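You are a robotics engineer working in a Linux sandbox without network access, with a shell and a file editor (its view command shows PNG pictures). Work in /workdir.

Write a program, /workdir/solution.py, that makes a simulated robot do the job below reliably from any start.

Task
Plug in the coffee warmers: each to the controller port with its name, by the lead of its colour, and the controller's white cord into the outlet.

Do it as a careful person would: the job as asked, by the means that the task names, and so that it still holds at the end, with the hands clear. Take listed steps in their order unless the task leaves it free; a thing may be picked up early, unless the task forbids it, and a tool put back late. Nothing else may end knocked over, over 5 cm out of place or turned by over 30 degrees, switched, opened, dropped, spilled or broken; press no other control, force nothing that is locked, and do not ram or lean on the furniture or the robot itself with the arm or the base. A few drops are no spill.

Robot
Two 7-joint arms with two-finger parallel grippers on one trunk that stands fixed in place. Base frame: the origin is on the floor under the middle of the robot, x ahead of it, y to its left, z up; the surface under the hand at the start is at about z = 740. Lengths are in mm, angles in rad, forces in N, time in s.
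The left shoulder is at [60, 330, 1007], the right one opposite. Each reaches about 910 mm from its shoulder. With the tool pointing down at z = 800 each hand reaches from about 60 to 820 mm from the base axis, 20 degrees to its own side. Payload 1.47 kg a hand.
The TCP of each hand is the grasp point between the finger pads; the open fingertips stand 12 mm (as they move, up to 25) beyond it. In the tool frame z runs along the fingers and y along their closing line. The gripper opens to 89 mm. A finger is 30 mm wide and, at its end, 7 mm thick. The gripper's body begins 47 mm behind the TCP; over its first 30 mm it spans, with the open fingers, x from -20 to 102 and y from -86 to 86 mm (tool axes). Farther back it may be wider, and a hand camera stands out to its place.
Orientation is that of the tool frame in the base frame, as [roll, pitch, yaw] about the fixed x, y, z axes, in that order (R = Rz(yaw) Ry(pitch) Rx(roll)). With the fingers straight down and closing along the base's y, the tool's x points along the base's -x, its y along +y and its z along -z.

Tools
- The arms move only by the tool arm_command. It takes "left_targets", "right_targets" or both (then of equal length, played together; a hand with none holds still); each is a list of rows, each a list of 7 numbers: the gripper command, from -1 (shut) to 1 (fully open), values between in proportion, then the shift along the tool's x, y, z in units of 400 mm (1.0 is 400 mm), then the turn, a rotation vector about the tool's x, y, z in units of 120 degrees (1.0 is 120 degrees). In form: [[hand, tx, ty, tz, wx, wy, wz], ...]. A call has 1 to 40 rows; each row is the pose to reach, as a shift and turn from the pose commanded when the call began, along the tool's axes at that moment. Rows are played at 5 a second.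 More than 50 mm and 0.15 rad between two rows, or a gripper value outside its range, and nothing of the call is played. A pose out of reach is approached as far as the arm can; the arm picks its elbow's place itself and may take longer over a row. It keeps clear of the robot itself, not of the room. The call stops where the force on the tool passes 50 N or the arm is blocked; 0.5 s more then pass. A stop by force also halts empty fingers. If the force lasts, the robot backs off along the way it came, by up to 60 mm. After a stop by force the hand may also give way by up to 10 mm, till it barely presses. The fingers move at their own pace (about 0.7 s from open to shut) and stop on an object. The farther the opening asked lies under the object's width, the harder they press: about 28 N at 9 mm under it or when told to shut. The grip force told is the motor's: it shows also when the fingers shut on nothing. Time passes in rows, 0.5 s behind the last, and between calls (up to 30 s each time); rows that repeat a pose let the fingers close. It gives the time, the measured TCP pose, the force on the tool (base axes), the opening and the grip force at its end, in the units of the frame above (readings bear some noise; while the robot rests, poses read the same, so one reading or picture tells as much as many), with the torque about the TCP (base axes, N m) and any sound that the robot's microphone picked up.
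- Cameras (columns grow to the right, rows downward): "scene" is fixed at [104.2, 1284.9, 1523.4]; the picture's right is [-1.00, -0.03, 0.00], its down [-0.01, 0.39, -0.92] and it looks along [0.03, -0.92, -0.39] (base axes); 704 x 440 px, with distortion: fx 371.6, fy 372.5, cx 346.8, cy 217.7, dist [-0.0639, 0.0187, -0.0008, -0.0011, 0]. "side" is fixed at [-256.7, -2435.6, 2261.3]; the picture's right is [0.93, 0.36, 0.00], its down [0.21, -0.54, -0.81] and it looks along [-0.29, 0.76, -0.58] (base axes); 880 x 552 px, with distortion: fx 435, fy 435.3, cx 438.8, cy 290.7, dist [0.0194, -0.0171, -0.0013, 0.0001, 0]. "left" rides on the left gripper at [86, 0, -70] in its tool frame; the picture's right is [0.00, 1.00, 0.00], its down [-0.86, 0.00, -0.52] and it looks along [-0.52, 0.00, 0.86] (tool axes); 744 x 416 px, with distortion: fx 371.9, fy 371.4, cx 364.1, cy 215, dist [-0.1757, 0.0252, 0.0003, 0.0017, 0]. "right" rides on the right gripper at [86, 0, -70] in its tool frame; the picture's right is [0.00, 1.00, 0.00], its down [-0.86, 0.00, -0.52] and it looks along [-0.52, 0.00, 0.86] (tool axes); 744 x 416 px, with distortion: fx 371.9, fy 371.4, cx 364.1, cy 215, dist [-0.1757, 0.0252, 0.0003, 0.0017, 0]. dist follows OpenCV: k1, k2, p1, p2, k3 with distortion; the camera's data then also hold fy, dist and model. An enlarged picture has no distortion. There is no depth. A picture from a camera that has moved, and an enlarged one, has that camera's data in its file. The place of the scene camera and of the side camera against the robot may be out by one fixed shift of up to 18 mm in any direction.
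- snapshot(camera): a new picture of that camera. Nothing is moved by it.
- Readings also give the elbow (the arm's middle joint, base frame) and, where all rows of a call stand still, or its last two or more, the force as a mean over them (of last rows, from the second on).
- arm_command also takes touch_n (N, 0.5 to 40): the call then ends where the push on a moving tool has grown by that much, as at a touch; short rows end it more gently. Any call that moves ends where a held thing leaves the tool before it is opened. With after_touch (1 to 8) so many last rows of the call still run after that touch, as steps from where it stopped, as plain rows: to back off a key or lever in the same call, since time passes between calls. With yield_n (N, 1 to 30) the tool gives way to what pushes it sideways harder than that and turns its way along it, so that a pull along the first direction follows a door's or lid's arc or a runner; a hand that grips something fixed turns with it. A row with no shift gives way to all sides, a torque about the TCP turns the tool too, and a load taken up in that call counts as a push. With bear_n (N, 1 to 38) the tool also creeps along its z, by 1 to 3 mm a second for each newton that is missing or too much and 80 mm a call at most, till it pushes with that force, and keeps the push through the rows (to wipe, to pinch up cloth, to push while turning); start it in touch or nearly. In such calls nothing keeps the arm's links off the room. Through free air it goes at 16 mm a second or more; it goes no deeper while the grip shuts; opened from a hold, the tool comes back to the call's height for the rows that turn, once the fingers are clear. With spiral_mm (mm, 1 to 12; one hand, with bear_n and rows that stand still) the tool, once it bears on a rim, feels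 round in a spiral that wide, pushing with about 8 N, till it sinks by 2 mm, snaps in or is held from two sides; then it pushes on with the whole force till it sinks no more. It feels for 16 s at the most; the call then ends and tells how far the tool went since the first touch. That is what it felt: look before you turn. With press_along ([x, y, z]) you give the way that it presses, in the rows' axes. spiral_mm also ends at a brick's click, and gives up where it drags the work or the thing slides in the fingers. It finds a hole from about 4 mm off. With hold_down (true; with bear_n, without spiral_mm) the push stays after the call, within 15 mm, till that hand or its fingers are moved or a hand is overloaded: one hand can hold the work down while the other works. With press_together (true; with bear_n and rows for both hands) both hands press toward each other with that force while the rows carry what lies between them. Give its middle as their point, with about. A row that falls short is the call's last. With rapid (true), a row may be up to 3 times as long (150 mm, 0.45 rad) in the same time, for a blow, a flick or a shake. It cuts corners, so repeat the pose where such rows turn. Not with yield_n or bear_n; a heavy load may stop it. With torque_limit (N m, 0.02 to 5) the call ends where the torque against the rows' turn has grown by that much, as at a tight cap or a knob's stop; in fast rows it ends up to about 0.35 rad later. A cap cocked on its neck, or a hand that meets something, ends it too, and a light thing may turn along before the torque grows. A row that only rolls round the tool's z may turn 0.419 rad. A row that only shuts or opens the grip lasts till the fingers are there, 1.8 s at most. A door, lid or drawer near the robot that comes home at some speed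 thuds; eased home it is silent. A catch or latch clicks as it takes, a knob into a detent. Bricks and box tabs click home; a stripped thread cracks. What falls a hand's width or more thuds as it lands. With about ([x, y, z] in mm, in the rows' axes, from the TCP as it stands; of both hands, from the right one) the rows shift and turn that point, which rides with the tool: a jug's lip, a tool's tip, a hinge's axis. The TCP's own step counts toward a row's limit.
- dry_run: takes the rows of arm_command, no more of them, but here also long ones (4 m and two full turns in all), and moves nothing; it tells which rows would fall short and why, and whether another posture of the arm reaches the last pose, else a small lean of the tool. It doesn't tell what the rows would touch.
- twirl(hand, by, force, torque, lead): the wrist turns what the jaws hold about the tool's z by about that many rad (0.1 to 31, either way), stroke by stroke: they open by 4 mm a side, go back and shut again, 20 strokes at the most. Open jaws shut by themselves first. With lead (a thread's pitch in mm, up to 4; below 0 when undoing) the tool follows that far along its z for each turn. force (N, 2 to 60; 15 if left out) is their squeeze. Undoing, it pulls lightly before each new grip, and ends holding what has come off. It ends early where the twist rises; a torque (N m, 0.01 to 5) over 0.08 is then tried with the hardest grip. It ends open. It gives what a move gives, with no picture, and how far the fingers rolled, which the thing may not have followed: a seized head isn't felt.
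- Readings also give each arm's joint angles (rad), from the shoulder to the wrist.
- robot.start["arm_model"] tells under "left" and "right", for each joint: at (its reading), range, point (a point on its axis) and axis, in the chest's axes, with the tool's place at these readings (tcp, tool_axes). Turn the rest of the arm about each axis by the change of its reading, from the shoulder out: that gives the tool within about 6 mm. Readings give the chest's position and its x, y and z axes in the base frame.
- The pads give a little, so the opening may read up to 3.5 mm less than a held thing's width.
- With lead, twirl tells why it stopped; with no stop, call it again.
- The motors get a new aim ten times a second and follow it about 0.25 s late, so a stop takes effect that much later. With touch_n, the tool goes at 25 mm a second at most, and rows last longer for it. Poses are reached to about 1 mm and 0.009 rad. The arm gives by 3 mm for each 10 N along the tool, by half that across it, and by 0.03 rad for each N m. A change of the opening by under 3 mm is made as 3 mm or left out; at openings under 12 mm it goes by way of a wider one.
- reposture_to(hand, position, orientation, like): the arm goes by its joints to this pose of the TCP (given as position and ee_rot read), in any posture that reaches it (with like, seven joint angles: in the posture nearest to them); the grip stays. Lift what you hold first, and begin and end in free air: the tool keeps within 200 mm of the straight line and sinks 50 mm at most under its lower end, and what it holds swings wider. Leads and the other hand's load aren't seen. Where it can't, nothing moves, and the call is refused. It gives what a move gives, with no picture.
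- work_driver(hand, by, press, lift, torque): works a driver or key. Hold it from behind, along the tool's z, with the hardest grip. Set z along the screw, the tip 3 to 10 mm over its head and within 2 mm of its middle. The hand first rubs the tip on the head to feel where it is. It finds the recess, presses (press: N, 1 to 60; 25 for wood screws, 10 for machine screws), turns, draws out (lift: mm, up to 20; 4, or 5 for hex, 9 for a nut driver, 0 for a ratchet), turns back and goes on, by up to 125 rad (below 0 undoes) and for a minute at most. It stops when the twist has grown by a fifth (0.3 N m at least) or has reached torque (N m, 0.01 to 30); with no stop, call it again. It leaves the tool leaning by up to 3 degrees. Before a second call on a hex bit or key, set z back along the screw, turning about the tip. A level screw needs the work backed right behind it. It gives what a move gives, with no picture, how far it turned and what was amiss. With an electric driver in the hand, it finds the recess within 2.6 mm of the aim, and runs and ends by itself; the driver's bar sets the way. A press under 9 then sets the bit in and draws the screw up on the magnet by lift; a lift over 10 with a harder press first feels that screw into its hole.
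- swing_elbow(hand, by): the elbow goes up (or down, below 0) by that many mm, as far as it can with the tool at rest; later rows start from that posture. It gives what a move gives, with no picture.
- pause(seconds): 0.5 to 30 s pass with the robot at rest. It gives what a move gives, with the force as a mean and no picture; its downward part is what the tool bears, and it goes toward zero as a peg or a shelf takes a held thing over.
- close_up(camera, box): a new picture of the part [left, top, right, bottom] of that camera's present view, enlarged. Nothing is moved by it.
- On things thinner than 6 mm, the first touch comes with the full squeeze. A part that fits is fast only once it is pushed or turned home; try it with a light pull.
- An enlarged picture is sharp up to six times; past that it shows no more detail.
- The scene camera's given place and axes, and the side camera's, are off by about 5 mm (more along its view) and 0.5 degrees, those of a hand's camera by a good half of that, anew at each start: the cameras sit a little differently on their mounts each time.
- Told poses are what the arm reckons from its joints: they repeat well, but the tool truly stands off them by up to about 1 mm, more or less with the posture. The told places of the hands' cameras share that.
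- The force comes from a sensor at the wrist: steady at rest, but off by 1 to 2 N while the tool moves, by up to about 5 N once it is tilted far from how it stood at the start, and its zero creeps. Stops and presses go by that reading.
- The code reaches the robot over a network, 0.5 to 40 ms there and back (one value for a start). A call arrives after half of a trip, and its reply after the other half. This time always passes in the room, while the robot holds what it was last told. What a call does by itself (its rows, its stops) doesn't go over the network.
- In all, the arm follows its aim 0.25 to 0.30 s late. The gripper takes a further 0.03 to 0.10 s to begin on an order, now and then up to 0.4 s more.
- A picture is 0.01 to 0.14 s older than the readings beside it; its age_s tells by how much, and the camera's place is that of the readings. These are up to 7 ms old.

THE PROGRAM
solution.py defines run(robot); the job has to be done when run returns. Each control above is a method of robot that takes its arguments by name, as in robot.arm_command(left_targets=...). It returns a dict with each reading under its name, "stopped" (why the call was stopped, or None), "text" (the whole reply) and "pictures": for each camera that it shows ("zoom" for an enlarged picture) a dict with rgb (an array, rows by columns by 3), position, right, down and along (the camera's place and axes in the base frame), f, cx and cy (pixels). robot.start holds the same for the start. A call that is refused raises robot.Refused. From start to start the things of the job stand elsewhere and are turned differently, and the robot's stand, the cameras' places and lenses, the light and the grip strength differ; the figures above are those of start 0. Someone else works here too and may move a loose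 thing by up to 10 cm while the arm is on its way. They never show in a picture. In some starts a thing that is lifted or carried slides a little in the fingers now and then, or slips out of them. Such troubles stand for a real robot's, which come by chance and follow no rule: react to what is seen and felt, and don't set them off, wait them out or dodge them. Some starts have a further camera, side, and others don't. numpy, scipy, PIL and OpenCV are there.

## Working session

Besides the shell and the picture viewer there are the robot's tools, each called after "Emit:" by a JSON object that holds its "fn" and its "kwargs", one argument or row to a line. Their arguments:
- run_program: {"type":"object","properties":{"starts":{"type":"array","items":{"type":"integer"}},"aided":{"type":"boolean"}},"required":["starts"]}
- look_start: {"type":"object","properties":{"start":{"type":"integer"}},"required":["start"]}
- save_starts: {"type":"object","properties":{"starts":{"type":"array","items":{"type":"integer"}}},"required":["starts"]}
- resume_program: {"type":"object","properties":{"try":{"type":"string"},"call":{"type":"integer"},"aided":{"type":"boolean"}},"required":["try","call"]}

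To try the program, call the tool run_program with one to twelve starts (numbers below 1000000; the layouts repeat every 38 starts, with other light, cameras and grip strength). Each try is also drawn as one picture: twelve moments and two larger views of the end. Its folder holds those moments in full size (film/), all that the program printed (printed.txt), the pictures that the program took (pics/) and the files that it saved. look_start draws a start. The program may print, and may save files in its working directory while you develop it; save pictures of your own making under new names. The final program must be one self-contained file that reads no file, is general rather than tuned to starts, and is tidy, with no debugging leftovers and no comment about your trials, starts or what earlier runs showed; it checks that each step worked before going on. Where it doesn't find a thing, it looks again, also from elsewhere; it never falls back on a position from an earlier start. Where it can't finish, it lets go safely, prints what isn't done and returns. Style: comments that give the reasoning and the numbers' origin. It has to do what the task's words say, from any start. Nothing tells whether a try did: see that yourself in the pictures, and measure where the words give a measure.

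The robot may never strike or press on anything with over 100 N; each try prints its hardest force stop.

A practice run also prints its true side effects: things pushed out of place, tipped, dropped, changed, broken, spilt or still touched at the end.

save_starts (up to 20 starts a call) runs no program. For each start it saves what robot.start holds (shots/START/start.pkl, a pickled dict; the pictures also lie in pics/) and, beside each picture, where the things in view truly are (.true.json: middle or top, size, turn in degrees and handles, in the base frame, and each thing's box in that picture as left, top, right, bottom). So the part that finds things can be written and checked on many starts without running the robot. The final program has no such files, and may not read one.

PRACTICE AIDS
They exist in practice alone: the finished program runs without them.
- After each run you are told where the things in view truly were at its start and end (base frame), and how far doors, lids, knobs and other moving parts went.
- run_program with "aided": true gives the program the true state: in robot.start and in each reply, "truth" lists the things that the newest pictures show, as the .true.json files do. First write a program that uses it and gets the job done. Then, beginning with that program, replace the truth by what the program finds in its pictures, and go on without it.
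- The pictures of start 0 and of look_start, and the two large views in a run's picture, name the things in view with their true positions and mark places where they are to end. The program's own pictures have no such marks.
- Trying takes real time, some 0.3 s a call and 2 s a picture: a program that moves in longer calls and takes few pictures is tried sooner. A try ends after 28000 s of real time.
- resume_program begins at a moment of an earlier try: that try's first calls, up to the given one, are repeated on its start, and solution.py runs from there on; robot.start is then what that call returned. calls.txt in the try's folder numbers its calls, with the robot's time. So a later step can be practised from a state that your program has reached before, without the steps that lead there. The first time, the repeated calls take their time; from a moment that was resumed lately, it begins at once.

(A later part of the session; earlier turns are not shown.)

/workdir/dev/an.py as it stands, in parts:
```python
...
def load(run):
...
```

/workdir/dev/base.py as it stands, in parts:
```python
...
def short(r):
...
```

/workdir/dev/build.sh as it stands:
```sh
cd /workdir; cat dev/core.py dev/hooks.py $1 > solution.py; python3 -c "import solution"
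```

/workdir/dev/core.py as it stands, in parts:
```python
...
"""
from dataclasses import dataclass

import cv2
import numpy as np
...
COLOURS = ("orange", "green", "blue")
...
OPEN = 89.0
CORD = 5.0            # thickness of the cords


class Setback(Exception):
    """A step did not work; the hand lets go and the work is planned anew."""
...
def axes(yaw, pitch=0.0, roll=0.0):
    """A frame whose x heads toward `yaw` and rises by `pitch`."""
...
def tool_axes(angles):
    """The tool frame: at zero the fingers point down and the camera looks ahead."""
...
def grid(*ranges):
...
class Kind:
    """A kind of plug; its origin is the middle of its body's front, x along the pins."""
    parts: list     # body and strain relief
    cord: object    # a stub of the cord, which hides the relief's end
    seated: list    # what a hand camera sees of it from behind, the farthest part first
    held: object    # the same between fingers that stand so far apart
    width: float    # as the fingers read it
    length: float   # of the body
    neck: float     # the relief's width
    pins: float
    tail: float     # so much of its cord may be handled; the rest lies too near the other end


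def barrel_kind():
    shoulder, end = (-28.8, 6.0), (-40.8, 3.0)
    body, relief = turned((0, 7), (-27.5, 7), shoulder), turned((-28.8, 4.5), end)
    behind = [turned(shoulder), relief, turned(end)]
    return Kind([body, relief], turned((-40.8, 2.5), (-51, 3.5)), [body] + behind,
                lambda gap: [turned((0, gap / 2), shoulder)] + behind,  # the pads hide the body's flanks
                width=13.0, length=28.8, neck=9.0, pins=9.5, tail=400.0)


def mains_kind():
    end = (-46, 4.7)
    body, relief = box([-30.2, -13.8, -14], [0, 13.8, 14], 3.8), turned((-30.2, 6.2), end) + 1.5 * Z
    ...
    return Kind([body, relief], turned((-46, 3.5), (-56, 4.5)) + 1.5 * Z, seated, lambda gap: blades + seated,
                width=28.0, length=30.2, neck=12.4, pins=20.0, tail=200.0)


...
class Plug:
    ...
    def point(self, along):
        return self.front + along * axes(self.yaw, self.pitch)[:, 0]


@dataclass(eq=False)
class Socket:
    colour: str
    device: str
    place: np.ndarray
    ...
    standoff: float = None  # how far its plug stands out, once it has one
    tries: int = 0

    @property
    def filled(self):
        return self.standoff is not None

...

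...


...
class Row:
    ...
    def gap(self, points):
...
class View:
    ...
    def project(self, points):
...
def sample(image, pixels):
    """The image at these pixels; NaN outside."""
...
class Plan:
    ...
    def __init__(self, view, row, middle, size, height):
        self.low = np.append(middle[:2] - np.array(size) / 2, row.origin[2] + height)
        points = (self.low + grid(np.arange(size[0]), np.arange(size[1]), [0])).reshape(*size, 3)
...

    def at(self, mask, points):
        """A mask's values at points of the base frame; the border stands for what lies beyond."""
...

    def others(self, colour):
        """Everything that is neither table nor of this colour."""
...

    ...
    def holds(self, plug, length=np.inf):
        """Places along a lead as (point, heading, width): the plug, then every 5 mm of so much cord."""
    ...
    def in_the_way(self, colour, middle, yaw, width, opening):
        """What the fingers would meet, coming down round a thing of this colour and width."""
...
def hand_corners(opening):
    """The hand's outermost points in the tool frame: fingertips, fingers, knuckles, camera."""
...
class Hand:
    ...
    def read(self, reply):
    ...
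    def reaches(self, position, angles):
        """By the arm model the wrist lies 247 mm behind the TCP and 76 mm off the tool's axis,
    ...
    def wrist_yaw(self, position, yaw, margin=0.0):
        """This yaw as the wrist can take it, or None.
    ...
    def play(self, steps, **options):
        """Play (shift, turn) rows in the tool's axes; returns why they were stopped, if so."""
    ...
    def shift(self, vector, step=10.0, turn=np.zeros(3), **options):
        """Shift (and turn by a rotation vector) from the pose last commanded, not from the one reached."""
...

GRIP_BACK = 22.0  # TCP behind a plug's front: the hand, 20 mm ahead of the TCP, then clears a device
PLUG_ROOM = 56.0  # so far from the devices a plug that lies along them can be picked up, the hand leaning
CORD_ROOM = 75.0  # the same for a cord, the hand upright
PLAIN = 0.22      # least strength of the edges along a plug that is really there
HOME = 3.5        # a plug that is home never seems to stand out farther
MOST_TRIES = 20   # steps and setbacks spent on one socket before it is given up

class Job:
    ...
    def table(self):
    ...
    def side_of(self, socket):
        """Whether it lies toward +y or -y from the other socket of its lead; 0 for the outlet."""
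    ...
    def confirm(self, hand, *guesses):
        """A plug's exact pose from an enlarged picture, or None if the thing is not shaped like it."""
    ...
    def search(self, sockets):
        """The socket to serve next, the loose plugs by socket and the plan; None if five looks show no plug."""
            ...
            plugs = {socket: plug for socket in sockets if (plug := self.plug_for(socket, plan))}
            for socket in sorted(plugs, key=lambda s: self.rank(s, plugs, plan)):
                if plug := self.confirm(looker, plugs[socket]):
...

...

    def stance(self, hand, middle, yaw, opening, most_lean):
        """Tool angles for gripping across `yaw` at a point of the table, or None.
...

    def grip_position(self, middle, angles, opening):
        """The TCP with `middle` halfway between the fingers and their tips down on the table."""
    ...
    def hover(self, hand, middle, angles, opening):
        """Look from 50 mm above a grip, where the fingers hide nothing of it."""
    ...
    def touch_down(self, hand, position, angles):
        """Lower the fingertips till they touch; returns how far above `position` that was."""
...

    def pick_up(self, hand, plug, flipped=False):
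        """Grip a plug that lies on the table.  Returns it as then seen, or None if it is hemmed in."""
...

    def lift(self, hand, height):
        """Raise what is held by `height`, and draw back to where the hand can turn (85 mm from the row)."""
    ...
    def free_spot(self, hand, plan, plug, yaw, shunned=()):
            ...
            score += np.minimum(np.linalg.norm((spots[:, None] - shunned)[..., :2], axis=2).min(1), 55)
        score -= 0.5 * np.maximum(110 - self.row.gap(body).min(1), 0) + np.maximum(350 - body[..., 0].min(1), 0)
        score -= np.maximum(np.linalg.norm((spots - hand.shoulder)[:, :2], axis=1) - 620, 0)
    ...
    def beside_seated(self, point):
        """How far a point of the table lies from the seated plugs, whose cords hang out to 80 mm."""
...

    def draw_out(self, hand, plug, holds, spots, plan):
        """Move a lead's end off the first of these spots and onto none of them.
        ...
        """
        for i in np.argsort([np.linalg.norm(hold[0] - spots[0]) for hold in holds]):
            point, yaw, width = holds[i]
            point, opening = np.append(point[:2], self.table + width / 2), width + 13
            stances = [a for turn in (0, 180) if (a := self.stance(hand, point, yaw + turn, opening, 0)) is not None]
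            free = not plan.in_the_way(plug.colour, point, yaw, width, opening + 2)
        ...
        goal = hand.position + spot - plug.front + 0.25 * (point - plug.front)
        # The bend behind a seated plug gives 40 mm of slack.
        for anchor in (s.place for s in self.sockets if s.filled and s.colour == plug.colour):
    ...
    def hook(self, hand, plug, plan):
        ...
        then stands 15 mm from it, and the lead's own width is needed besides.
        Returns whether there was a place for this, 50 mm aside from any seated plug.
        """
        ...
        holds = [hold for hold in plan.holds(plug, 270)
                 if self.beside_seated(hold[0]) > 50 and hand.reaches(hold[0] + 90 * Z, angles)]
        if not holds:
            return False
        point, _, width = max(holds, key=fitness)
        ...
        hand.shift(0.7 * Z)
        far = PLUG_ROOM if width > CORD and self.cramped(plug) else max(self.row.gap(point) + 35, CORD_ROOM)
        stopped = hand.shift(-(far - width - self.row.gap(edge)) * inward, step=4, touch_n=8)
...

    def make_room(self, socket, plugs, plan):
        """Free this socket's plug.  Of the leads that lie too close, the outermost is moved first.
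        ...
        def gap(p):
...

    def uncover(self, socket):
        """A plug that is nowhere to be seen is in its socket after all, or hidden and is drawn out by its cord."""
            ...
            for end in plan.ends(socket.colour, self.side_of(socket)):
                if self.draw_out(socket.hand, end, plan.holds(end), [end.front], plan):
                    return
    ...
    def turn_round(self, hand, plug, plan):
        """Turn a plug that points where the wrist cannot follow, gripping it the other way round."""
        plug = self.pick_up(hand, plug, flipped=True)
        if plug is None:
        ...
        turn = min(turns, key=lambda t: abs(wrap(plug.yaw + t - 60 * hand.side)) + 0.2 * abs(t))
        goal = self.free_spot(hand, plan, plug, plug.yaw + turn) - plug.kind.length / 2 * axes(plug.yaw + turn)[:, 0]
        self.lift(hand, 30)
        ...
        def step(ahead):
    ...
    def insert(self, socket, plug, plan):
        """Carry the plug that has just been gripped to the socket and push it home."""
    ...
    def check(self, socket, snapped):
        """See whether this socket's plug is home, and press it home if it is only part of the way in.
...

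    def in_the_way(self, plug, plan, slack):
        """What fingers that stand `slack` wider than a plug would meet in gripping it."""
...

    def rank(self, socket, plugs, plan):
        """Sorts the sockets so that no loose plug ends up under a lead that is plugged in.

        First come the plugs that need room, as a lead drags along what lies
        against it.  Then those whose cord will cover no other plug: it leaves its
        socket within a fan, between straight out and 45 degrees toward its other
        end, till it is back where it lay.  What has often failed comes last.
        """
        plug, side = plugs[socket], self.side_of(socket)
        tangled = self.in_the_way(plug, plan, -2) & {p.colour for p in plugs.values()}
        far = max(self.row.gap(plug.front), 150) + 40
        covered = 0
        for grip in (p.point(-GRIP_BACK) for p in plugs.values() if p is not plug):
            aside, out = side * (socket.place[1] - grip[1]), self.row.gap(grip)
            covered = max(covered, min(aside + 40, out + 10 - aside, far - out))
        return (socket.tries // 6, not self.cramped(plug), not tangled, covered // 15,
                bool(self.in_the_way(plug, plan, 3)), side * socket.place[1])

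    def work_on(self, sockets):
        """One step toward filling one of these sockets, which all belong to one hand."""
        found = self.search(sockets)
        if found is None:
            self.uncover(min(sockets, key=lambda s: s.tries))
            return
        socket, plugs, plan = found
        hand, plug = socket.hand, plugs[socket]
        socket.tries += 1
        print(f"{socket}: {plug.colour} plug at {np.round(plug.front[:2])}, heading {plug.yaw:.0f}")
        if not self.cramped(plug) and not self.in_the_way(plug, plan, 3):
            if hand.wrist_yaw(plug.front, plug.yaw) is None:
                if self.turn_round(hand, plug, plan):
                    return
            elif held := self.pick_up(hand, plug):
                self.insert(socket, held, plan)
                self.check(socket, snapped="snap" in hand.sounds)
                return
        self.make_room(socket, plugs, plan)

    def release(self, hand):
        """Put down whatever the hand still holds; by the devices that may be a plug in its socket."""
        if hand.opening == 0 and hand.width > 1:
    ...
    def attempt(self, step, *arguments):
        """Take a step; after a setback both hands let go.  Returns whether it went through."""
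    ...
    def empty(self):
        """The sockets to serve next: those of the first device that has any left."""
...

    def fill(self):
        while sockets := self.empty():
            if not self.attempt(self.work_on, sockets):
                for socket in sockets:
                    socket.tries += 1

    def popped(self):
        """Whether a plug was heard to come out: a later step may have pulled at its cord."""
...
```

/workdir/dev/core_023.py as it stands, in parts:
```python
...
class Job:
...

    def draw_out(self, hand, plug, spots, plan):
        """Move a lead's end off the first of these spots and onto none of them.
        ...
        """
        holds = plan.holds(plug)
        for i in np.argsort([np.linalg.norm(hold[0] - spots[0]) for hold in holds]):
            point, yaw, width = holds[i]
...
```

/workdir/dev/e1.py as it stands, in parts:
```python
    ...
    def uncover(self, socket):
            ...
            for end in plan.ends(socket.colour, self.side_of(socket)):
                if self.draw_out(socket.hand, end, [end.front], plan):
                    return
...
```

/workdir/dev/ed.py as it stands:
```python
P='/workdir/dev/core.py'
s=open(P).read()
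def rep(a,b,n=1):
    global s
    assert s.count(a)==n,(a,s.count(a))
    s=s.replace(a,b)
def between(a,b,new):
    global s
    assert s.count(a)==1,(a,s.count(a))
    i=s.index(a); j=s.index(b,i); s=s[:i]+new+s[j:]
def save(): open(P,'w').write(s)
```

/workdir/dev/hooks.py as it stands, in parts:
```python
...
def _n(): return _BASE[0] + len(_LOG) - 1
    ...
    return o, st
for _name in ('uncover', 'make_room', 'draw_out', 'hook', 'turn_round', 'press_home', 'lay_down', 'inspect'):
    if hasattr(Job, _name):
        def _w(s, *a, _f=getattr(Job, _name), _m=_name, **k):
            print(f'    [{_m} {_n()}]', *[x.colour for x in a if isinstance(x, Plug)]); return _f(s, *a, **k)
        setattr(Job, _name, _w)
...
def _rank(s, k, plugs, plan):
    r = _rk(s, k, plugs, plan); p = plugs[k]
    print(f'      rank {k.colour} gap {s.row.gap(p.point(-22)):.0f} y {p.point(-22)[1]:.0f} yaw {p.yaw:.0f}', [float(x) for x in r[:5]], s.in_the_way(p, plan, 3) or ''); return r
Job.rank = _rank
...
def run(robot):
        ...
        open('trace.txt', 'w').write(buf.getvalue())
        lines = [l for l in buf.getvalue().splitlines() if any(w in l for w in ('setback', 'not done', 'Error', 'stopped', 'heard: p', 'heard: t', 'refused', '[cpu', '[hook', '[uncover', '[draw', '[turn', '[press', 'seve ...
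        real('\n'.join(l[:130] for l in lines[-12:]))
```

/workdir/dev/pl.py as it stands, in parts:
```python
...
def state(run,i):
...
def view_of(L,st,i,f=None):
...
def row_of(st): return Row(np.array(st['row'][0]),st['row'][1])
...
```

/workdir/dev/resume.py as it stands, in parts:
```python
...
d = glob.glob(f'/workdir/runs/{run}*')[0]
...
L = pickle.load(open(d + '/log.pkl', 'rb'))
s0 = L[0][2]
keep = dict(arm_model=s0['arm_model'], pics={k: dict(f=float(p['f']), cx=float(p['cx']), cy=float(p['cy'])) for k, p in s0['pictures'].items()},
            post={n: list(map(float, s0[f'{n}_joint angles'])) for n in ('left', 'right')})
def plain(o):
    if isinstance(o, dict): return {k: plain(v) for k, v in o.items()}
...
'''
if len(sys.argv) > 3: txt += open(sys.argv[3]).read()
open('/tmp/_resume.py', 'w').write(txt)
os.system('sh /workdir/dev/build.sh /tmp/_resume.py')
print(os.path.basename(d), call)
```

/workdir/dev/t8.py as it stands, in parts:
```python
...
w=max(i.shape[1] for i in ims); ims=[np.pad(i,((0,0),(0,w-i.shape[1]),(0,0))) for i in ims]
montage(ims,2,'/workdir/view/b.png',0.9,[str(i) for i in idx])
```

```bash
cd /workdir && grep -vE "^\s+\[lying|\[make_room|\[lay_down" runs/025_start42/trace.txt | cut -c1-150 | head -150
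```

```text
[call 203]
      rank orange gap 84 y 392 yaw 86 [0.0, 1.0, 0.0, 0.0, 1.0] {'blue'}
      rank green gap 143 y 394 yaw 80 [0.0, 1.0, 1.0, 4.0, 0.0] 
      rank blue gap 100 y 415 yaw 90 [0.0, 1.0, 0.0, 0.0, 1.0] {'orange'}
the warmer's HOT WATER port: blue plug at [600. 437.], heading 91
    [draw_out 210] blue
    [touch 221] 0.2 angles [54.  0. -0.]
[call 229]
      rank orange gap 98 y 344 yaw 79 [0.0, 1.0, 1.0, 0.0, 0.0] 
      rank green gap 148 y 352 yaw 78 [0.0, 1.0, 1.0, 1.0, 0.0] 
      rank blue gap 120 y 297 yaw 75 [0.0, 1.0, 0.0, 0.0, 1.0] {'orange'}
the warmer's HOT WATER port: blue plug at [586. 320.], heading 76
    [draw_out 234] blue
    [draw_out 234] orange
    [touch 243] -0.2 angles [78.7  0.  -0. ]
[call 251]
      rank orange gap 204 y 349 yaw 109 [0.0, 1.0, 1.0, 0.0, 0.0] 
      rank green gap 148 y 351 yaw 74 [0.0, 1.0, 1.0, 2.0, 0.0] 
      rank blue gap 150 y 305 yaw 68 [0.0, 1.0, 0.0, 0.0, 1.0] {'green'}
the warmer's HOT WATER port: blue plug at [558. 327.], heading 68
    [draw_out 256] green
    [touch 265] 0.1 angles [74.  0. -0.]
[call 273]
      rank orange gap 232 y 356 yaw 78 [0.0, 1.0, 0.0, 0.0, 1.0] {'green'}
      rank green gap 246 y 353 yaw 96 [0.0, 1.0, 0.0, 5.0, 1.0] {'orange'}
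      rank blue gap 203 y 307 yaw 62 [0.0, 1.0, 1.0, 0.0, 0.0] 
the warmer's DECAF port: orange plug at [473. 377.], heading 77
    [draw_out 278] green
    [draw_out 278] orange
    [hook 278] orange
    [touch 284] -2.8 angles [ 90.1   0.  -40. ]
[call 287]
      rank orange gap 272 y 346 yaw 108 [0.0, 1.0, 0.0, 0.0, 1.0] {'green'}
      rank green gap 284 y 338 yaw 126 [0.0, 1.0, 0.0, 6.0, 1.0] {'orange'}
      rank blue gap 204 y 307 yaw 62 [0.0, 1.0, 1.0, 0.0, 0.0] 
the warmer's DECAF port: orange plug at [421. 368.], heading 109
    [draw_out 292] green
    [draw_out 292] orange
    [hook 292] orange
    [touch 298] 4.2 angles [ 90.1   0.  -40. ]
setback: the orange lead could not be swept out
[call 301]
      rank orange gap 282 y 345 yaw 112 [0.0, 1.0, 0.0, 0.0, 1.0] {'green'}
      rank green gap 294 y 335 yaw 130 [0.0, 1.0, 0.0, 6.0, 1.0] {'orange'}
      rank blue gap 207 y 309 yaw 62 [0.0, 1.0, 1.0, 0.0, 0.0] 
the warmer's DECAF port: orange plug at [409. 366.], heading 113
    [draw_out 306] orange
    [draw_out 306] green
    [touch 315] 0.2 angles [87.3  0.  -0. ]
[call 323]
      rank orange gap 252 y 231 yaw 71 [0.0, 1.0, 0.0, 3.0, 1.0] {'green', 'blue'}
      rank green gap 271 y 219 yaw 108 [0.0, 1.0, 0.0, 4.0, 1.0] {'orange'}
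      rank blue gap 238 y 210 yaw 74 [0.0, 1.0, 1.0, 0.0, 1.0] {'orange'}
the warmer's DECAF port: orange plug at [455. 253.], heading 72
    [draw_out 328] green
    [draw_out 328] orange
    [draw_out 328] blue
    [touch 337] -0.0 angles [116.   0.  -0.]
[call 345]
      rank orange gap 243 y 147 yaw 44 [0.0, 1.0, 0.0, 2.0, 1.0] {'green'}
      rank green gap 259 y 148 yaw 80 [0.0, 1.0, 0.0, 0.0, 1.0] {'orange'}
      rank blue gap 231 y 121 yaw 48 [0.0, 1.0, 1.0, 0.0, 0.0] 
the warmer's REGULAR port: green plug at [447. 171.], heading 79
    [draw_out 350] green
    [draw_out 350] orange
    [hook 350] green
    [touch 356] 9.8 angles [ 90.1   0.  -40. ]
[call 359]
      rank orange gap 243 y 148 yaw 48 [0.0, 1.0, 0.0, 2.0, 1.0] {'green'}
      rank green gap 260 y 149 yaw 78 [0.0, 1.0, 0.0, 0.0, 1.0] {'orange'}
      rank blue gap 232 y 120 yaw 47 [0.0, 1.0, 1.0, 0.0, 0.0] 
the warmer's REGULAR port: green plug at [445. 172.], heading 79
    [draw_out 364] green
    [draw_out 364] orange
    [hook 364] green
    [touch 371] 9.8 angles [ 90.1   0.  -40. ]
[call 374]
      rank orange gap 240 y 148 yaw 44 [0.0, 1.0, 0.0, 2.0, 1.0] {'green', 'blue'}
      rank green gap 259 y 149 yaw 76 [0.0, 1.0, 0.0, 0.0, 1.0] {'orange'}
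      rank blue gap 232 y 120 yaw 47 [0.0, 1.0, 1.0, 0.0, 0.0] 
the warmer's REGULAR port: green plug at [445. 172.], heading 79
    [draw_out 379] orange
    [draw_out 379] green
    [hook 379] green
    [touch 385] 10.4 angles [ 90.1   0.  -40. ]
[call 388]
      rank orange gap 241 y 148 yaw 45 [0.0, 1.0, 0.0, 2.0, 1.0] {'green', 'blue'}
      rank green gap 261 y 149 yaw 80 [0.0, 1.0, 0.0, 0.0, 1.0] {'orange'}
      rank blue gap 232 y 120 yaw 47 [0.0, 1.0, 1.0, 0.0, 0.0] 
the warmer's REGULAR port: green plug at [445. 172.], heading 79
    [draw_out 393] green
    [draw_out 393] orange
    [hook 393] green
    [touch 400] 10.3 angles [ 90.1   0.  -40. ]
[call 403]
      rank orange gap 240 y 148 yaw 45 [0.0, 1.0, 0.0, 2.0, 1.0] {'green', 'blue'}
      rank green gap 259 y 149 yaw 76 [0.0, 1.0, 0.0, 0.0, 1.0] {'orange'}
      rank blue gap 232 y 120 yaw 49 [0.0, 1.0, 1.0, 0.0, 0.0] 
the warmer's REGULAR port: green plug at [445. 172.], heading 79
    [draw_out 408] green
    [draw_out 408] orange
    [hook 408] green
    [touch 415] 10.4 angles [ 90.1   0.  -40. ]
[call 418]
      rank orange gap 242 y 148 yaw 45 [0.0, 1.0, 0.0, 2.0, 1.0] {'green', 'blue'}
      rank green gap 261 y 151 yaw 80 [1.0, 1.0, 0.0, 0.0, 1.0] {'orange'}
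      rank blue gap 232 y 121 yaw 47 [0.0, 1.0, 1.0, 0.0, 0.0] 
the warmer's DECAF port: orange plug at [475. 167.], heading 46
    [draw_out 423] green
    [draw_out 423] orange
    [draw_out 423] blue
    [hook 423] orange
    [touch 429] 6.3 angles [ 90.1   0.  -40. ]
setback: the orange lead could not be swept out
[call 432]
      rank orange gap 271 y 151 yaw 44 [1.0, 1.0, 0.0, 1.0, 1.0] {'green', 'blue'}
      rank green gap 288 y 147 yaw 68 [1.0, 1.0, 0.0, 0.0, 1.0] {'orange'}
      rank blue gap 270 y 121 yaw 46 [0.0, 1.0, 1.0, 0.0, 1.0] {'orange'}
the warmer's HOT WATER port: blue plug at [447. 141.], heading 48
    [draw_out 437] orange
    [draw_out 437] blue
    [hook 437] blue
    [touch 444] 6.5 angles [ 90.1   0.  -40. ]
[call 447]
      rank orange gap 301 y 150 yaw 50 [1.0, 1.0, 0.0, 1.0, 1.0] {'green', 'blue'}
      rank green gap 318 y 149 yaw 72 [1.0, 1.0, 0.0, 2.0, 1.0] {'orange'}
      rank blue gap 300 y 126 yaw 52 [1.0, 1.0, 0.0, 0.0, 1.0] {'orange'}
the warmer's HOT WATER port: blue plug at [413. 148.], heading 56
    [draw_out 452] orange
    [draw_out 452] green
    [draw_out 452] blue
    [hook 452] blue
    [touch 459] 4.9 angles [ 90.1   0.  -40. ]
setback: the blue lead could not be swept out
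[call 462]
      rank orange gap 320 y 155 yaw 58 [1.0, 1.0, 0.0, 2.0, 1.0] {'green', 'blue'}
      rank green gap 337 y 151 yaw 80 [1.0, 1.0, 0.0, 3.0, 1.0] {'orange'}
      rank blue gap 315 y 131 yaw 62 [1.0, 1.0, 0.0, 0.0, 1.0] {'orange'}
the warmer's HOT WATER port: blue plug at [396. 154.], heading 65
    [draw_out 467] orange
    [draw_out 467] green
    [draw_out 467] blue
    [hook 467] blue
    [touch 475] 4.1 angles [ 90.1   0.  -40. ]
setback: the blue lead could not be swept out
[call 478]
      rank orange gap 335 y 158 yaw 64 [1.0, 1.0, 0.0, 2.0, 1.0] {'green', 'blue'}
      rank green gap 350 y 151 yaw 88 [1.0, 1.0, 0.0, 3.0, 1.0] {'orange'}
      rank blue gap 328 y 134 yaw 70 [1.0, 1.0, 0.0, 0.0, 1.0] {'orange'}
the warmer's HOT WATER port: blue plug at [380. 159.], heading 72
```

```bash
cd /workdir && dev/py dev/ov.py 025_start42 0 250 a42.png; ls -la view/a42.png
```

```text
-rw-r--r-- 1 agent agent 70285 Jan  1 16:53 view/a42.png
```

View /workdir/view/a42.png

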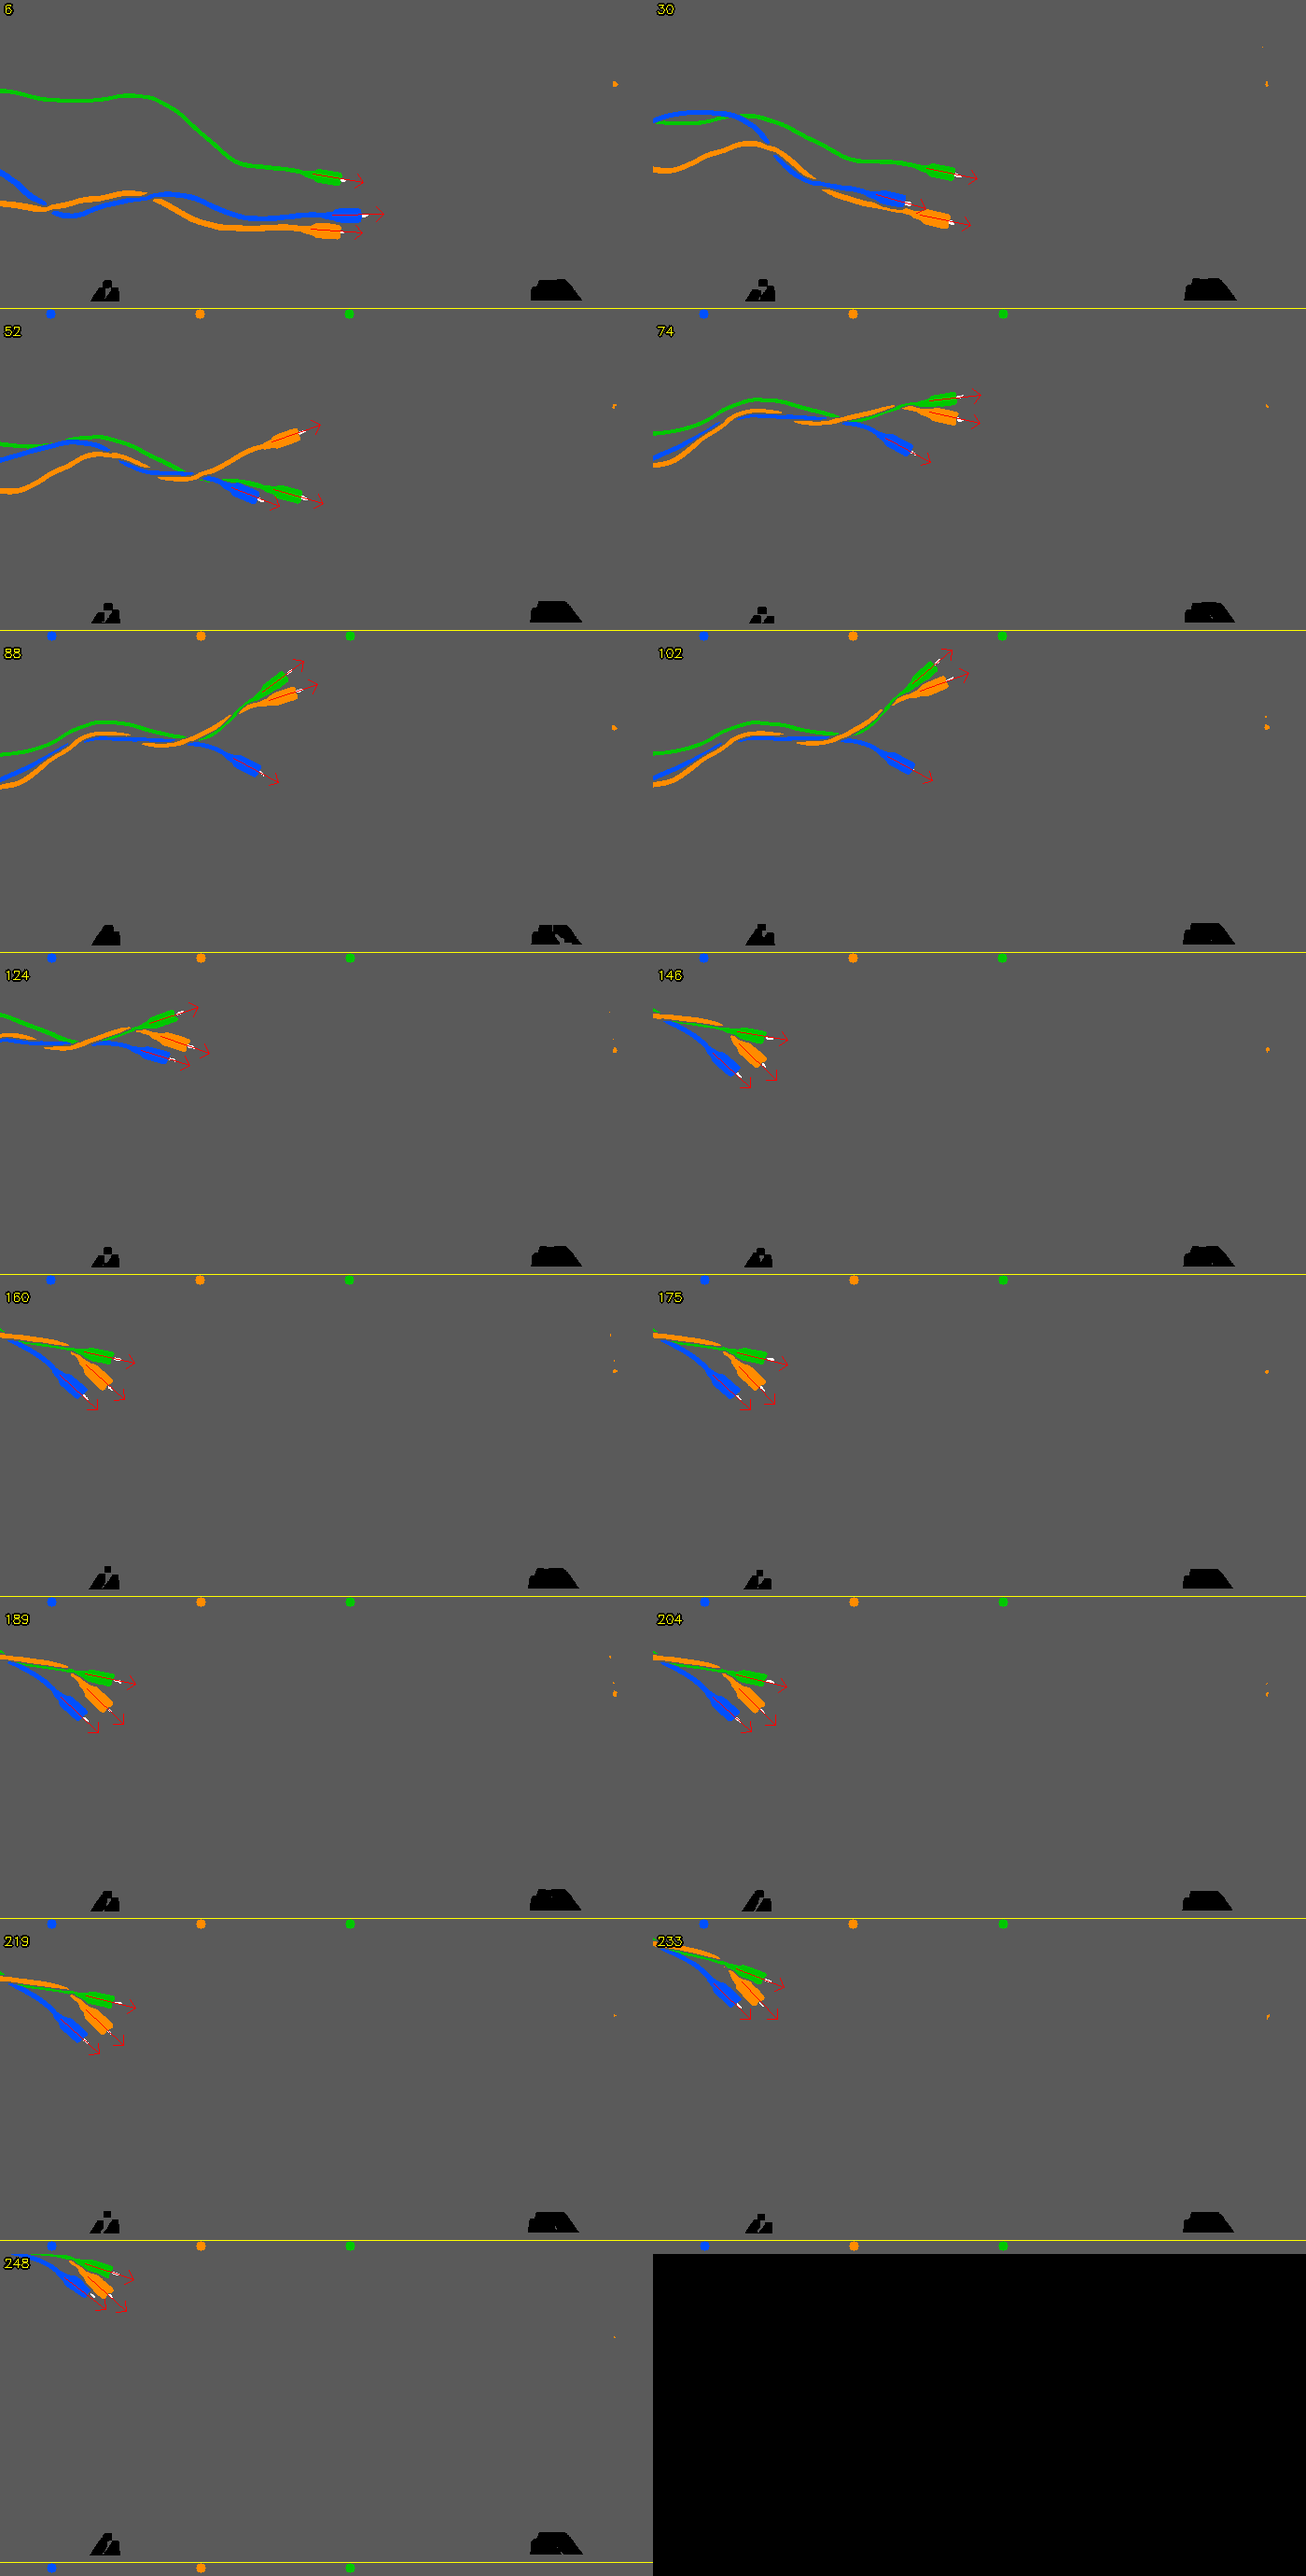

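```bash
cd /workdir && cp dev/core.py dev/core_025.py && grep -vE "^\s+\[lying|\[make_room|\[lay_down" runs/025_start42/trace.txt | cut -c1-130 | sed -n 150,260p | grep -v rank
```

```text
the warmer's HOT WATER port: blue plug at [380. 159.], heading 72
    [draw_out 483] green
    [draw_out 483] orange
    [draw_out 483] blue
    [hook 483] blue
    [touch 493] 3.9 angles [ 90.1   0.  -40. ]
setback: the blue lead could not be swept out
[call 496]
the warmer's DECAF port: orange plug at [358. 182.], heading 71
    [draw_out 501] green
    [draw_out 501] orange
    [draw_out 501] blue
    [hook 501] orange
    [touch 509] 3.5 angles [ 90.1   0.  -40. ]
[call 512]
the warmer's DECAF port: orange plug at [356. 175.], heading 54
    [draw_out 517] blue
    [draw_out 517] orange
    [draw_out 517] green
    [hook 517] orange
    [touch 527] 7.9 angles [ 90.1   0.  -40. ]
setback: the orange lead could not be swept out
[call 530]
the warmer's REGULAR port: green plug at [317. 173.], heading 87
    [draw_out 535] blue
    [draw_out 535] orange
    [draw_out 535] green
    [hook 535] green
    [touch 542] 9.8 angles [ 90.1   0.  -40. ]
[call 545]
the warmer's HOT WATER port: blue plug at [350. 156.], heading 69
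    [draw_out 550] orange
    [draw_out 550] blue
    [hook 550] blue
    [touch 556] 3.5 angles [ 90.1   0.  -40. ]
setback: the blue lead could not be swept out
[call 559]
the warmer's HOT WATER port: blue plug at [337. 159.], heading 76
    [draw_out 564] blue
    [draw_out 564] orange
    [draw_out 564] green
    [hook 564] blue
    [touch 573] 2.6 angles [ 90.1   0.  -40. ]
[call 576]
the warmer's HOT WATER port: blue plug at [294. 162.], heading 93
    [draw_out 584] orange
    [draw_out 584] green
    [draw_out 584] blue
    [hook 584] blue
    [touch 592] 1.4 angles [ 90.1   0.  -40. ]
setback: the blue lead could not be swept out
[call 595]
the warmer's HOT WATER port: blue plug at [261. 158.], heading 104
    [draw_out 603] blue
    [hook 603] blue
    [touch 612] 3.7 angles [ 90.1   0.  -40. ]
setback: the blue lead could not be swept out
[call 615]
    [uncover 633]
    standoff the warmer's REGULAR port None
    [draw_out 642] green
setback: the green lead is no longer there
[call 645]
    [uncover 663]
    standoff the warmer's DECAF port None
    [draw_out 672] orange
    [touch 683] 3.4 angles [ 3.7  0.  -0. ]
[call 691]
    [uncover 709]
    standoff the warmer's REGULAR port None
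setback: the green plug was not found
[call 727]
the outlet: white plug at [ 600. -345.], heading -1
    [touch 744] -1.0 angles [-1.5  0.   0. ]
    [behind 750] [ 1.3  0.3 -1.3  0.1] strength 0.41 
    held at [-22.9   0.3  10.8] pitch 0.1
    push 8.7/0 9.3/6 10.1/7 12.1/6 13.3/8 14.3/11 15.7/15 16.2/17 16.7/20 20.2/15*(0.2,-0.6) 21.2/18 21.3/24 21.2/4 21.2/3 21.0/2
    [behind 772] [7.2 0.1 0.1 0.7] strength 0.28 
    standoff the outlet -0.6
    [inspect 772]
    standoff the warmer's REGULAR port None
    standoff the warmer's DECAF port None
    standoff the warmer's HOT WATER port None
    [behind 788] [ 2.  -0.8  0.5  0.3] strength 0.44 
    standoff the controller's REGULAR port 0.6
    [behind 790] [ 1.6 -0.1  0.5  0.4] strength 0.51 
    standoff the controller's HOT WATER port 1.0
    [behind 792] [ 2.6 -0.3  0.8  0.4] strength 0.57 
    standoff the controller's DECAF port -0.2
    [behind 796] [6.7 0.3 0.7 1.5] strength 0.30 
    standoff the outlet -0.7
```

```bash
cd /workdir && cat > /tmp/e2.py <<'EOF'
import sys; sys.path.insert(0, '/workdir/dev')
from ed import *
rep('from dataclasses import dataclass\n', 'from dataclasses import dataclass\nfrom functools import partial\n')
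rep('''    tail: float     # so much of its cord may be handled; the rest lies too near the other end
''', '''    tail: float     # so much of its cord may be handled; the rest lies too near the other end
    opening: float  # of the fingers as they come down round it
    lean: float     # the hand's greatest lean at which the pads still reach round it
''')
rep('pins=9.5, tail=400.0)', 'pins=9.5, tail=400.0, opening=19.0, lean=15.0)')
rep('pins=20.0, tail=200.0)', 'pins=20.0, tail=200.0, opening=38.0, lean=0.0)')
rep('''        return self.front + along * axes(self.yaw, self.pitch)[:, 0]
''', '''        return self.front + along * axes(self.yaw, self.pitch)[:, 0]

    @property
    def grip(self):
        return self.point(-GRIP_BACK)
''')
rep('''CORD = 5.0            # thickness of the cords
''', '''CORD = 5.0            # thickness of the cords
GRIP_BACK = 22.0      # TCP behind a plug's front: the hand, 20 mm ahead of the TCP, then clears a device
''')
rep('''GRIP_BACK = 22.0  # TCP behind a plug's front: the hand, 20 mm ahead of the TCP, then clears a device
PLUG''', 'PLUG')
rep('''    tries: int = 0
''', '''    tries: int = 0
    seen: object = np.inf   # where its plug lay at the last try
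    stuck: int = 0          # tries in a row that have left it lying there
''')
between('    def at(self, mask, points):', '    def others(self', '''    def index(self, points):
        """The pixels of points of the base frame; the border stands for what lies beyond."""
        return tuple(np.clip(np.rint(points[..., k] - self.low[k]).astype(int), 0, self.size[k] - 1) for k in (0, 1))

    def at(self, mask, points):
        return mask[self.index(points)]

    def add_pin(self, plug):
        """Count a barrel plug's bare pin as part of its lead; the picture only shows it as a white glint."""
        pin = self.index(plug.front + grid(np.arange(0, 11, 0.5), np.arange(-3, 3, 0.5), [0]) @ axes(plug.yaw).T)
        self.masks["white"][pin], self.masks[plug.colour][pin] = False, True

''')
rep('''        self.low = np.append(middle[:2]''', '''        self.size = size
        self.low = np.append(middle[:2]''')
rep('''            for socket in sorted(plugs, key=lambda s: self.rank(s, plugs, plan)):''',
'''            for plug in plugs.values():
                plan.add_pin(plug)
            for socket in sorted(plugs, key=lambda s: self.rank(s, plugs, plan)):''')
between('    def stance(self', '    def grip_position(', '''    def stance(self, hand, points, yaw, opening, most_lean):
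        """Tool angles for gripping across `yaw` at each of these points of the table, or None.

        By the devices the knuckles need room, so the hand leans away from them
        as little as will do.  It keeps 3 mm clear.
        """
        yaw = hand.wrist_yaw(points[0], yaw)
        if yaw is None:
            return None
        away = -np.sign(np.sin(np.radians(yaw - self.row.yaw)))
        for lean in np.arange(0, most_lean + 0.1, 2.5):
            angles = np.array([yaw, 0, away * lean])
            corners = hand_corners(opening) @ tool_axes(angles).T
            positions = [self.grip_position(point, angles, opening) for point in points]
            if all(self.row.gap(p + corners).min() > 3 and hand.reaches(p + 50 * Z, angles) for p in positions):
                return angles
        return None

    def ways_in(self, hand, plug, plan, turn=0):
        """The ways to get the fingers round a plug, the shortest first, as (landing, angles, opening).

        Where other leads lie against it, they land ahead of it or behind it and
        comb along it from there.  Beyond its pins they may land shut, which takes
        less room, and to one side.  `turn` is the hand's yaw against the plug's.
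        """
        kind = plug.kind
        if "clutter" in plan.in_the_way(plug.colour, plug.grip, plug.yaw, kind.width, kind.opening):
            return
        beyond = GRIP_BACK + kind.pins + 18  # half a finger's width, and 3 mm to spare
        ways = [(along * X, kind.opening) for along in sorted(np.arange(-25, beyond, 5), key=abs)]
        ways += [(beyond * X + aside * Y, 0) for aside in sorted(range(-12, 13, 4), key=abs)]
        for offset, opening in ways:
            landing = plug.grip + axes(plug.yaw) @ offset
            if not plan.in_the_way(plug.colour, landing, plug.yaw, kind.width, opening + 1):
                angles = self.stance(hand, [plug.grip, landing], plug.yaw + turn, kind.opening, kind.lean)
                if angles is not None:
                    yield landing, angles, opening

''')
between('    def pick_up(self', '    def lift(self', '''    def comb(self, hand, plug, landing, angles):
        """Slide the fingers from their landing to a plug's grip, 0.7 mm above the table, pushing its neighbours off."""
        way = axes(plug.yaw)[:, 0]
        opening = plug.kind.opening + 3  # 4 mm to each side: room to pass its front, but none for a cord
        start = self.grip_position(landing, angles, hand.opening)
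        end = self.grip_position(plug.grip, angles, opening)
        along = (end - start) @ way * way
        hand.shift(end - start - along + 0.7 * Z, step=2, touch_n=8)
        hand.grip(opening)
        hand.shift(along, step=2, touch_n=8)
        hand.shift(-0.7 * Z)

    def pick_up(self, hand, plug, plan, turn=0):
        """Grip a plug that lies on the table.  Returns it as then seen, or None if it is hemmed in."""
        kind = plug.kind
        way = next(self.ways_in(hand, plug, plan, turn), None)
        if way is None:
            return None
        near = self.hover(hand, *way)
        seen = [p for p in near.plugs(plug.colour) if np.linalg.norm(p.front - plug.front) < 40]
        plug = self.confirm(hand, *seen, plug)
        if plug is None:
            raise Setback("the plug is no longer there")
        for landing, angles, opening in self.ways_in(hand, plug, plan, turn):
            # So near, the hand's shadow leaves only the coloured leads to be told from the table.
            if not near.in_the_way(plug.colour, landing, plug.yaw, kind.width, opening) & set(COLOURS):
                break
        else:
            return None
        hand.opening = opening
        if self.touch_down(hand, self.grip_position(landing, angles, opening), angles) > 3:
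            raise Setback("the fingers came down on something")
        if np.linalg.norm(landing - plug.grip) > 1:
            self.comb(hand, plug, landing, angles)
        # A leaning hand's lower finger rises as it shuts; the hand sinks by as much.
        sink = (hand.opening - kind.width) / 2 * abs(np.sin(np.radians(angles[2])))
        hand.opening = 0
        hand.play([(-sink * Z @ hand.axes, np.zeros(3))] * 5)
        if abs(hand.width - kind.width) > 2.5:
            raise Setback(f"the fingers shut to {hand.width} mm on the {plug.colour} plug")
        return plug

''')
rep('self.stance(hand, point, yaw + turn, opening, 0)', 'self.stance(hand, [point], yaw + turn, opening, 0)')
rep('def draw_out(self, hand, plug, holds, spots, plan):', 'def draw_out(self, hand, plug, spots, plan):')
rep('''        for i in np.argsort([np.linalg.norm(hold[0] - spots[0])''', '''        holds = plan.holds(plug)
        for i in np.argsort([np.linalg.norm(hold[0] - spots[0])''')
rep('end, plan.holds(end), [end.front], plan)', 'end, [end.front], plan)')
rep('np.maximum(350 - body[..., 0].min(1), 0)', 'np.maximum(NEAREST - body[..., 0].min(1), 0)')
rep('''        # The bend behind a seated plug gives''', '''        goal[0] = max(goal[0], NEAREST)
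        # The bend behind a seated plug gives''')
rep('''PLAIN = 0.22 ''', '''NEAREST = 350.0   # nothing is laid down nearer to the robot, for the table ends at about x = 250
PLAIN = 0.22 ''')
rep('''MOST_TRIES = 20   # steps and setbacks spent on one socket before it is given up''',
    '''MOST_TRIES = 16   # steps spent on one socket before it is given up''')
rep('''                 if self.beside_seated(hold[0]) > 50 and hand.reaches(hold[0] + 90 * Z, angles)]
        if not holds:
''', '''                 if self.row.gap(hold[0]) < CORD_ROOM + 15 and self.beside_seated(hold[0]) > 50
                 and hand.reaches(hold[0] + 90 * Z, angles)]
        if not holds or self.row.gap(plug.grip) > CORD_ROOM:
''')
rep('''        Returns whether there was a place for this, 50 mm aside from any seated plug.''',
    '''        Returns whether there was need of this and a place for it, 50 mm from any seated plug.''')
rep('far = PLUG_ROOM if width > CORD and self.cramped(plug) else max(self.row.gap(point) + 35, CORD_ROOM)',
    'far = max(self.row.gap(point) + 30, PLUG_ROOM if width > CORD else CORD_ROOM)')
between('    def make_room(self', '    def uncover(self', '')
rep('''        plug = self.pick_up(hand, plug, flipped=True)''', '''        plug = self.pick_up(hand, plug, plan, turn=180)''')
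rep('''plug.yaw + turn) - plug.kind.length / 2 * axes(plug.yaw + turn)[:, 0]''', '''plug.yaw + turn) - GRIP_BACK * axes(plug.yaw + turn)[:, 0]''')
between('    def in_the_way(self, plug, plan, slack):', '    def release(self', '''    def rank(self, socket, plugs, plan):
        """Sorts the sockets so that no loose plug ends up under a lead that is plugged in.

        First come the plugs that have to be swept out from the devices.  Of those
        that can be picked up, next are the ones that lie against another loose
        lead, which would drag them along; then those whose cord will cover no other
        plug: it leaves its socket within a fan, between straight out and 45 degrees
        toward its other end, till it is back where it lay.  What has often failed comes last.
        """
        plug, side = plugs[socket], self.side_of(socket)
        way = next(self.ways_in(socket.hand, plug, plan, self.turn_for(socket.hand, plug)), None)
        cramped = way is None and self.row.gap(plug.grip) < CORD_ROOM
        tangled = plan.in_the_way(plug.colour, plug.grip, plug.yaw, plug.kind.width, plug.kind.width - 2)
        tangled &= {p.colour for p in plugs.values()}
        far = max(self.row.gap(plug.front), 150) + 40
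        covered = 0
        for grip in (p.grip for p in plugs.values() if p is not plug):
            aside, out = side * (socket.place[1] - grip[1]), self.row.gap(grip)
            covered = max(covered, min(aside + 40, out + 10 - aside, far - out))
        combing = 0 if way is None else round(np.linalg.norm(way[0] - plug.grip))
        return socket.tries // 5, not cramped, way is None, not tangled, covered // 15, combing, side * socket.place[1]

    def turn_for(self, hand, plug):
        """0 if the wrist can follow this plug, else 180."""
        return 180 * (hand.wrist_yaw(plug.grip, plug.yaw) is None)

    def take(self, socket, plug, plan):
        """Plug a plug in, or at least turn it round for that.  Returns whether it could be picked up."""
        hand = socket.hand
        if self.turn_for(hand, plug):
            return self.turn_round(hand, plug, plan)
        plug = self.pick_up(hand, plug, plan)
        if plug is None:
            return False
        self.insert(socket, plug, plan)
        self.check(socket, snapped="snap" in hand.sounds)
        return True

    def work_on(self, sockets):
        """One step toward filling one of these sockets, which all belong to one hand."""
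        found = self.search(sockets)
        if found is None:
            self.uncover(min(sockets, key=lambda s: s.tries))
            return
        socket, plugs, plan = found
        hand, plug = socket.hand, plugs[socket]
        print(f"{socket}: {plug.colour} plug at {np.round(plug.front[:2])}, heading {plug.yaw:.0f}")
        socket.tries += 1
        socket.stuck = socket.stuck + 1 if np.linalg.norm(plug.front - socket.seen) < 5 else 0
        socket.seen = plug.front
        # Pulling at a lead may drag the others into a tangle, so it is the last resort; the outermost goes first.
        spots = [plug.grip] + [p.grip for p in plugs.values() if p is not plug]
        close = plan.in_the_way(plug.colour, plug.grip, plug.yaw, plug.kind.width, plug.kind.opening + 8)
        leads = sorted((p for p in plugs.values() if p is plug or p.colour in close),
                       key=lambda p: -self.row.gap(min((hold[0] for hold in plan.holds(p)),
                                                       key=lambda point: np.linalg.norm(point - plug.grip))))
        steps = [partial(self.take, socket, plug, plan), partial(self.hook, hand, plug, plan)]
        steps += [partial(self.draw_out, hand, p, spots, plan) for p in leads]
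        # The first step that can be taken is taken; when two have changed nothing, the others get their turn.
        first = max(socket.stuck - 1, 0) % len(steps)
        if not any(step() for step in steps[first:] + steps[:first]):
            raise Setback(f"the {plug.colour} plug cannot be got at")

''')
between('    def fill(self):', '    def popped(', '''    def fill(self):
        # The bound also ends a run of setbacks that no socket is charged with.
        for _ in range(4 * MOST_TRIES):
            if sockets := self.empty():
                self.attempt(self.work_on, sockets)

''')
save()
EOF
python /tmp/e2.py && python - <<'EOF'
p='/workdir/dev/hooks.py'; s=open(p).read()
s=s.replace("('uncover', 'make_room', 'draw_out',","('uncover', 'comb', 'draw_out',")
s=s.replace("[float(x) for x in r[:5]], s.in_the_way(p, plan, 3) or '')","[int(x) for x in r[:6]])")
s=s.replace("""            print(f'    [{_m} {_n()}]', *[x.colour for x in a if isinstance(x, Plug)]); return _f(s, *a, **k)""",
"""            n = _n(); extra = ''
            if _m == 'comb': extra = f'{np.round((a[2] - a[1].grip) @ axes(a[1].yaw))[:2]} open {a[0].opening}'
            r = True
            try: r = _f(s, *a, **k); return r
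            finally:
                if r is not False: print(f'    [{_m} {n}]', *[x.colour for x in a if isinstance(x, Plug)], extra)""")
s=s.replace("'[hook', '[uncover'","'[hook', '[comb', '[uncover'")
open(p,'w').write(s)
p='/workdir/dev/resume.py'; s=open(p).read()
s=s.replace("s0 = L[0][2]\n","""s0 = L[0][2]
if 'arm_model' not in s0 or 'left' not in s0['pictures']:
    s0 = pickle.load(open(sorted(glob.glob('/workdir/runs/*_' + d.split('_')[-1] + '/log.pkl'))[0], 'rb'))[0][2]
""")
s=s.replace("if len(sys.argv) > 3: txt += open(sys.argv[3]).read()","for extra in sys.argv[3:]: txt += open(extra).read()")
open(p,'w').write(s)
open('/workdir/dev/short.py','w').write('''
def _short(s):
    s.fill()
    print('all seven (short)' if all(k.filled for k in s.sockets) else 'not done (short)')
Job.run = _short
''')
EOF
sh dev/build.sh && grep -n "point(-GRIP_BACK)\|cramped" dev/core.py; dev/py -c "
from pl import *
v,P=view_of(load('023_start42'),state('023_start42',209),209); row=row_of(state('023_start42',209))
import matplotlib" 2>&1 | tail -1; head -5 runs/025_start42/calls.txt; tail -2 runs/025_start42/calls.txt | cut -c1-100
```

```text
131:        return self.point(-GRIP_BACK)
1271:        cramped = way is None and self.row.gap(plug.grip) < CORD_ROOM
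1280:        return socket.tries // 5, not cramped, way is None, not tangled, covered // 15, combing, side * socket.place[1]
ModuleNotFoundError: No module named 'matplotlib'
1 3.9 s reposture_to
2 4.8 s arm_command
3 4.8 s snapshot
4 8.6 s reposture_to
5 9.5 s arm_command
798 1241.7 s reposture_to
799 1242.6 s arm_command
```

```bash
cd /workdir && dev/py dev/resume.py 025_start42 345 dev/short.py && cat > /tmp/t9.py <<'EOF'
from pl import *
run='023_start42'; L=load(run); st=state(run,209); v,P=view_of(L,st,209)
pts=np.array([150.,-100,740])+grid(np.arange(600),np.arange(1000),[0]).reshape(600,1000,3)
im=np.nan_to_num(sample(v.rgb,v.project(pts))).clip(0,255).astype(np.uint8)[...,::-1].copy()
for x in (200,250,300,350): cv2.line(im,(0,x-150),(60,x-150),(0,0,255),1); cv2.putText(im,str(x),(65,x-145),0,0.5,(0,0,255))
cv2.imwrite('/workdir/view/b.png',im)
EOF
cp /tmp/t9.py dev/t9.py; dev/py dev/t9.py
```

```text
025_start42 345
```

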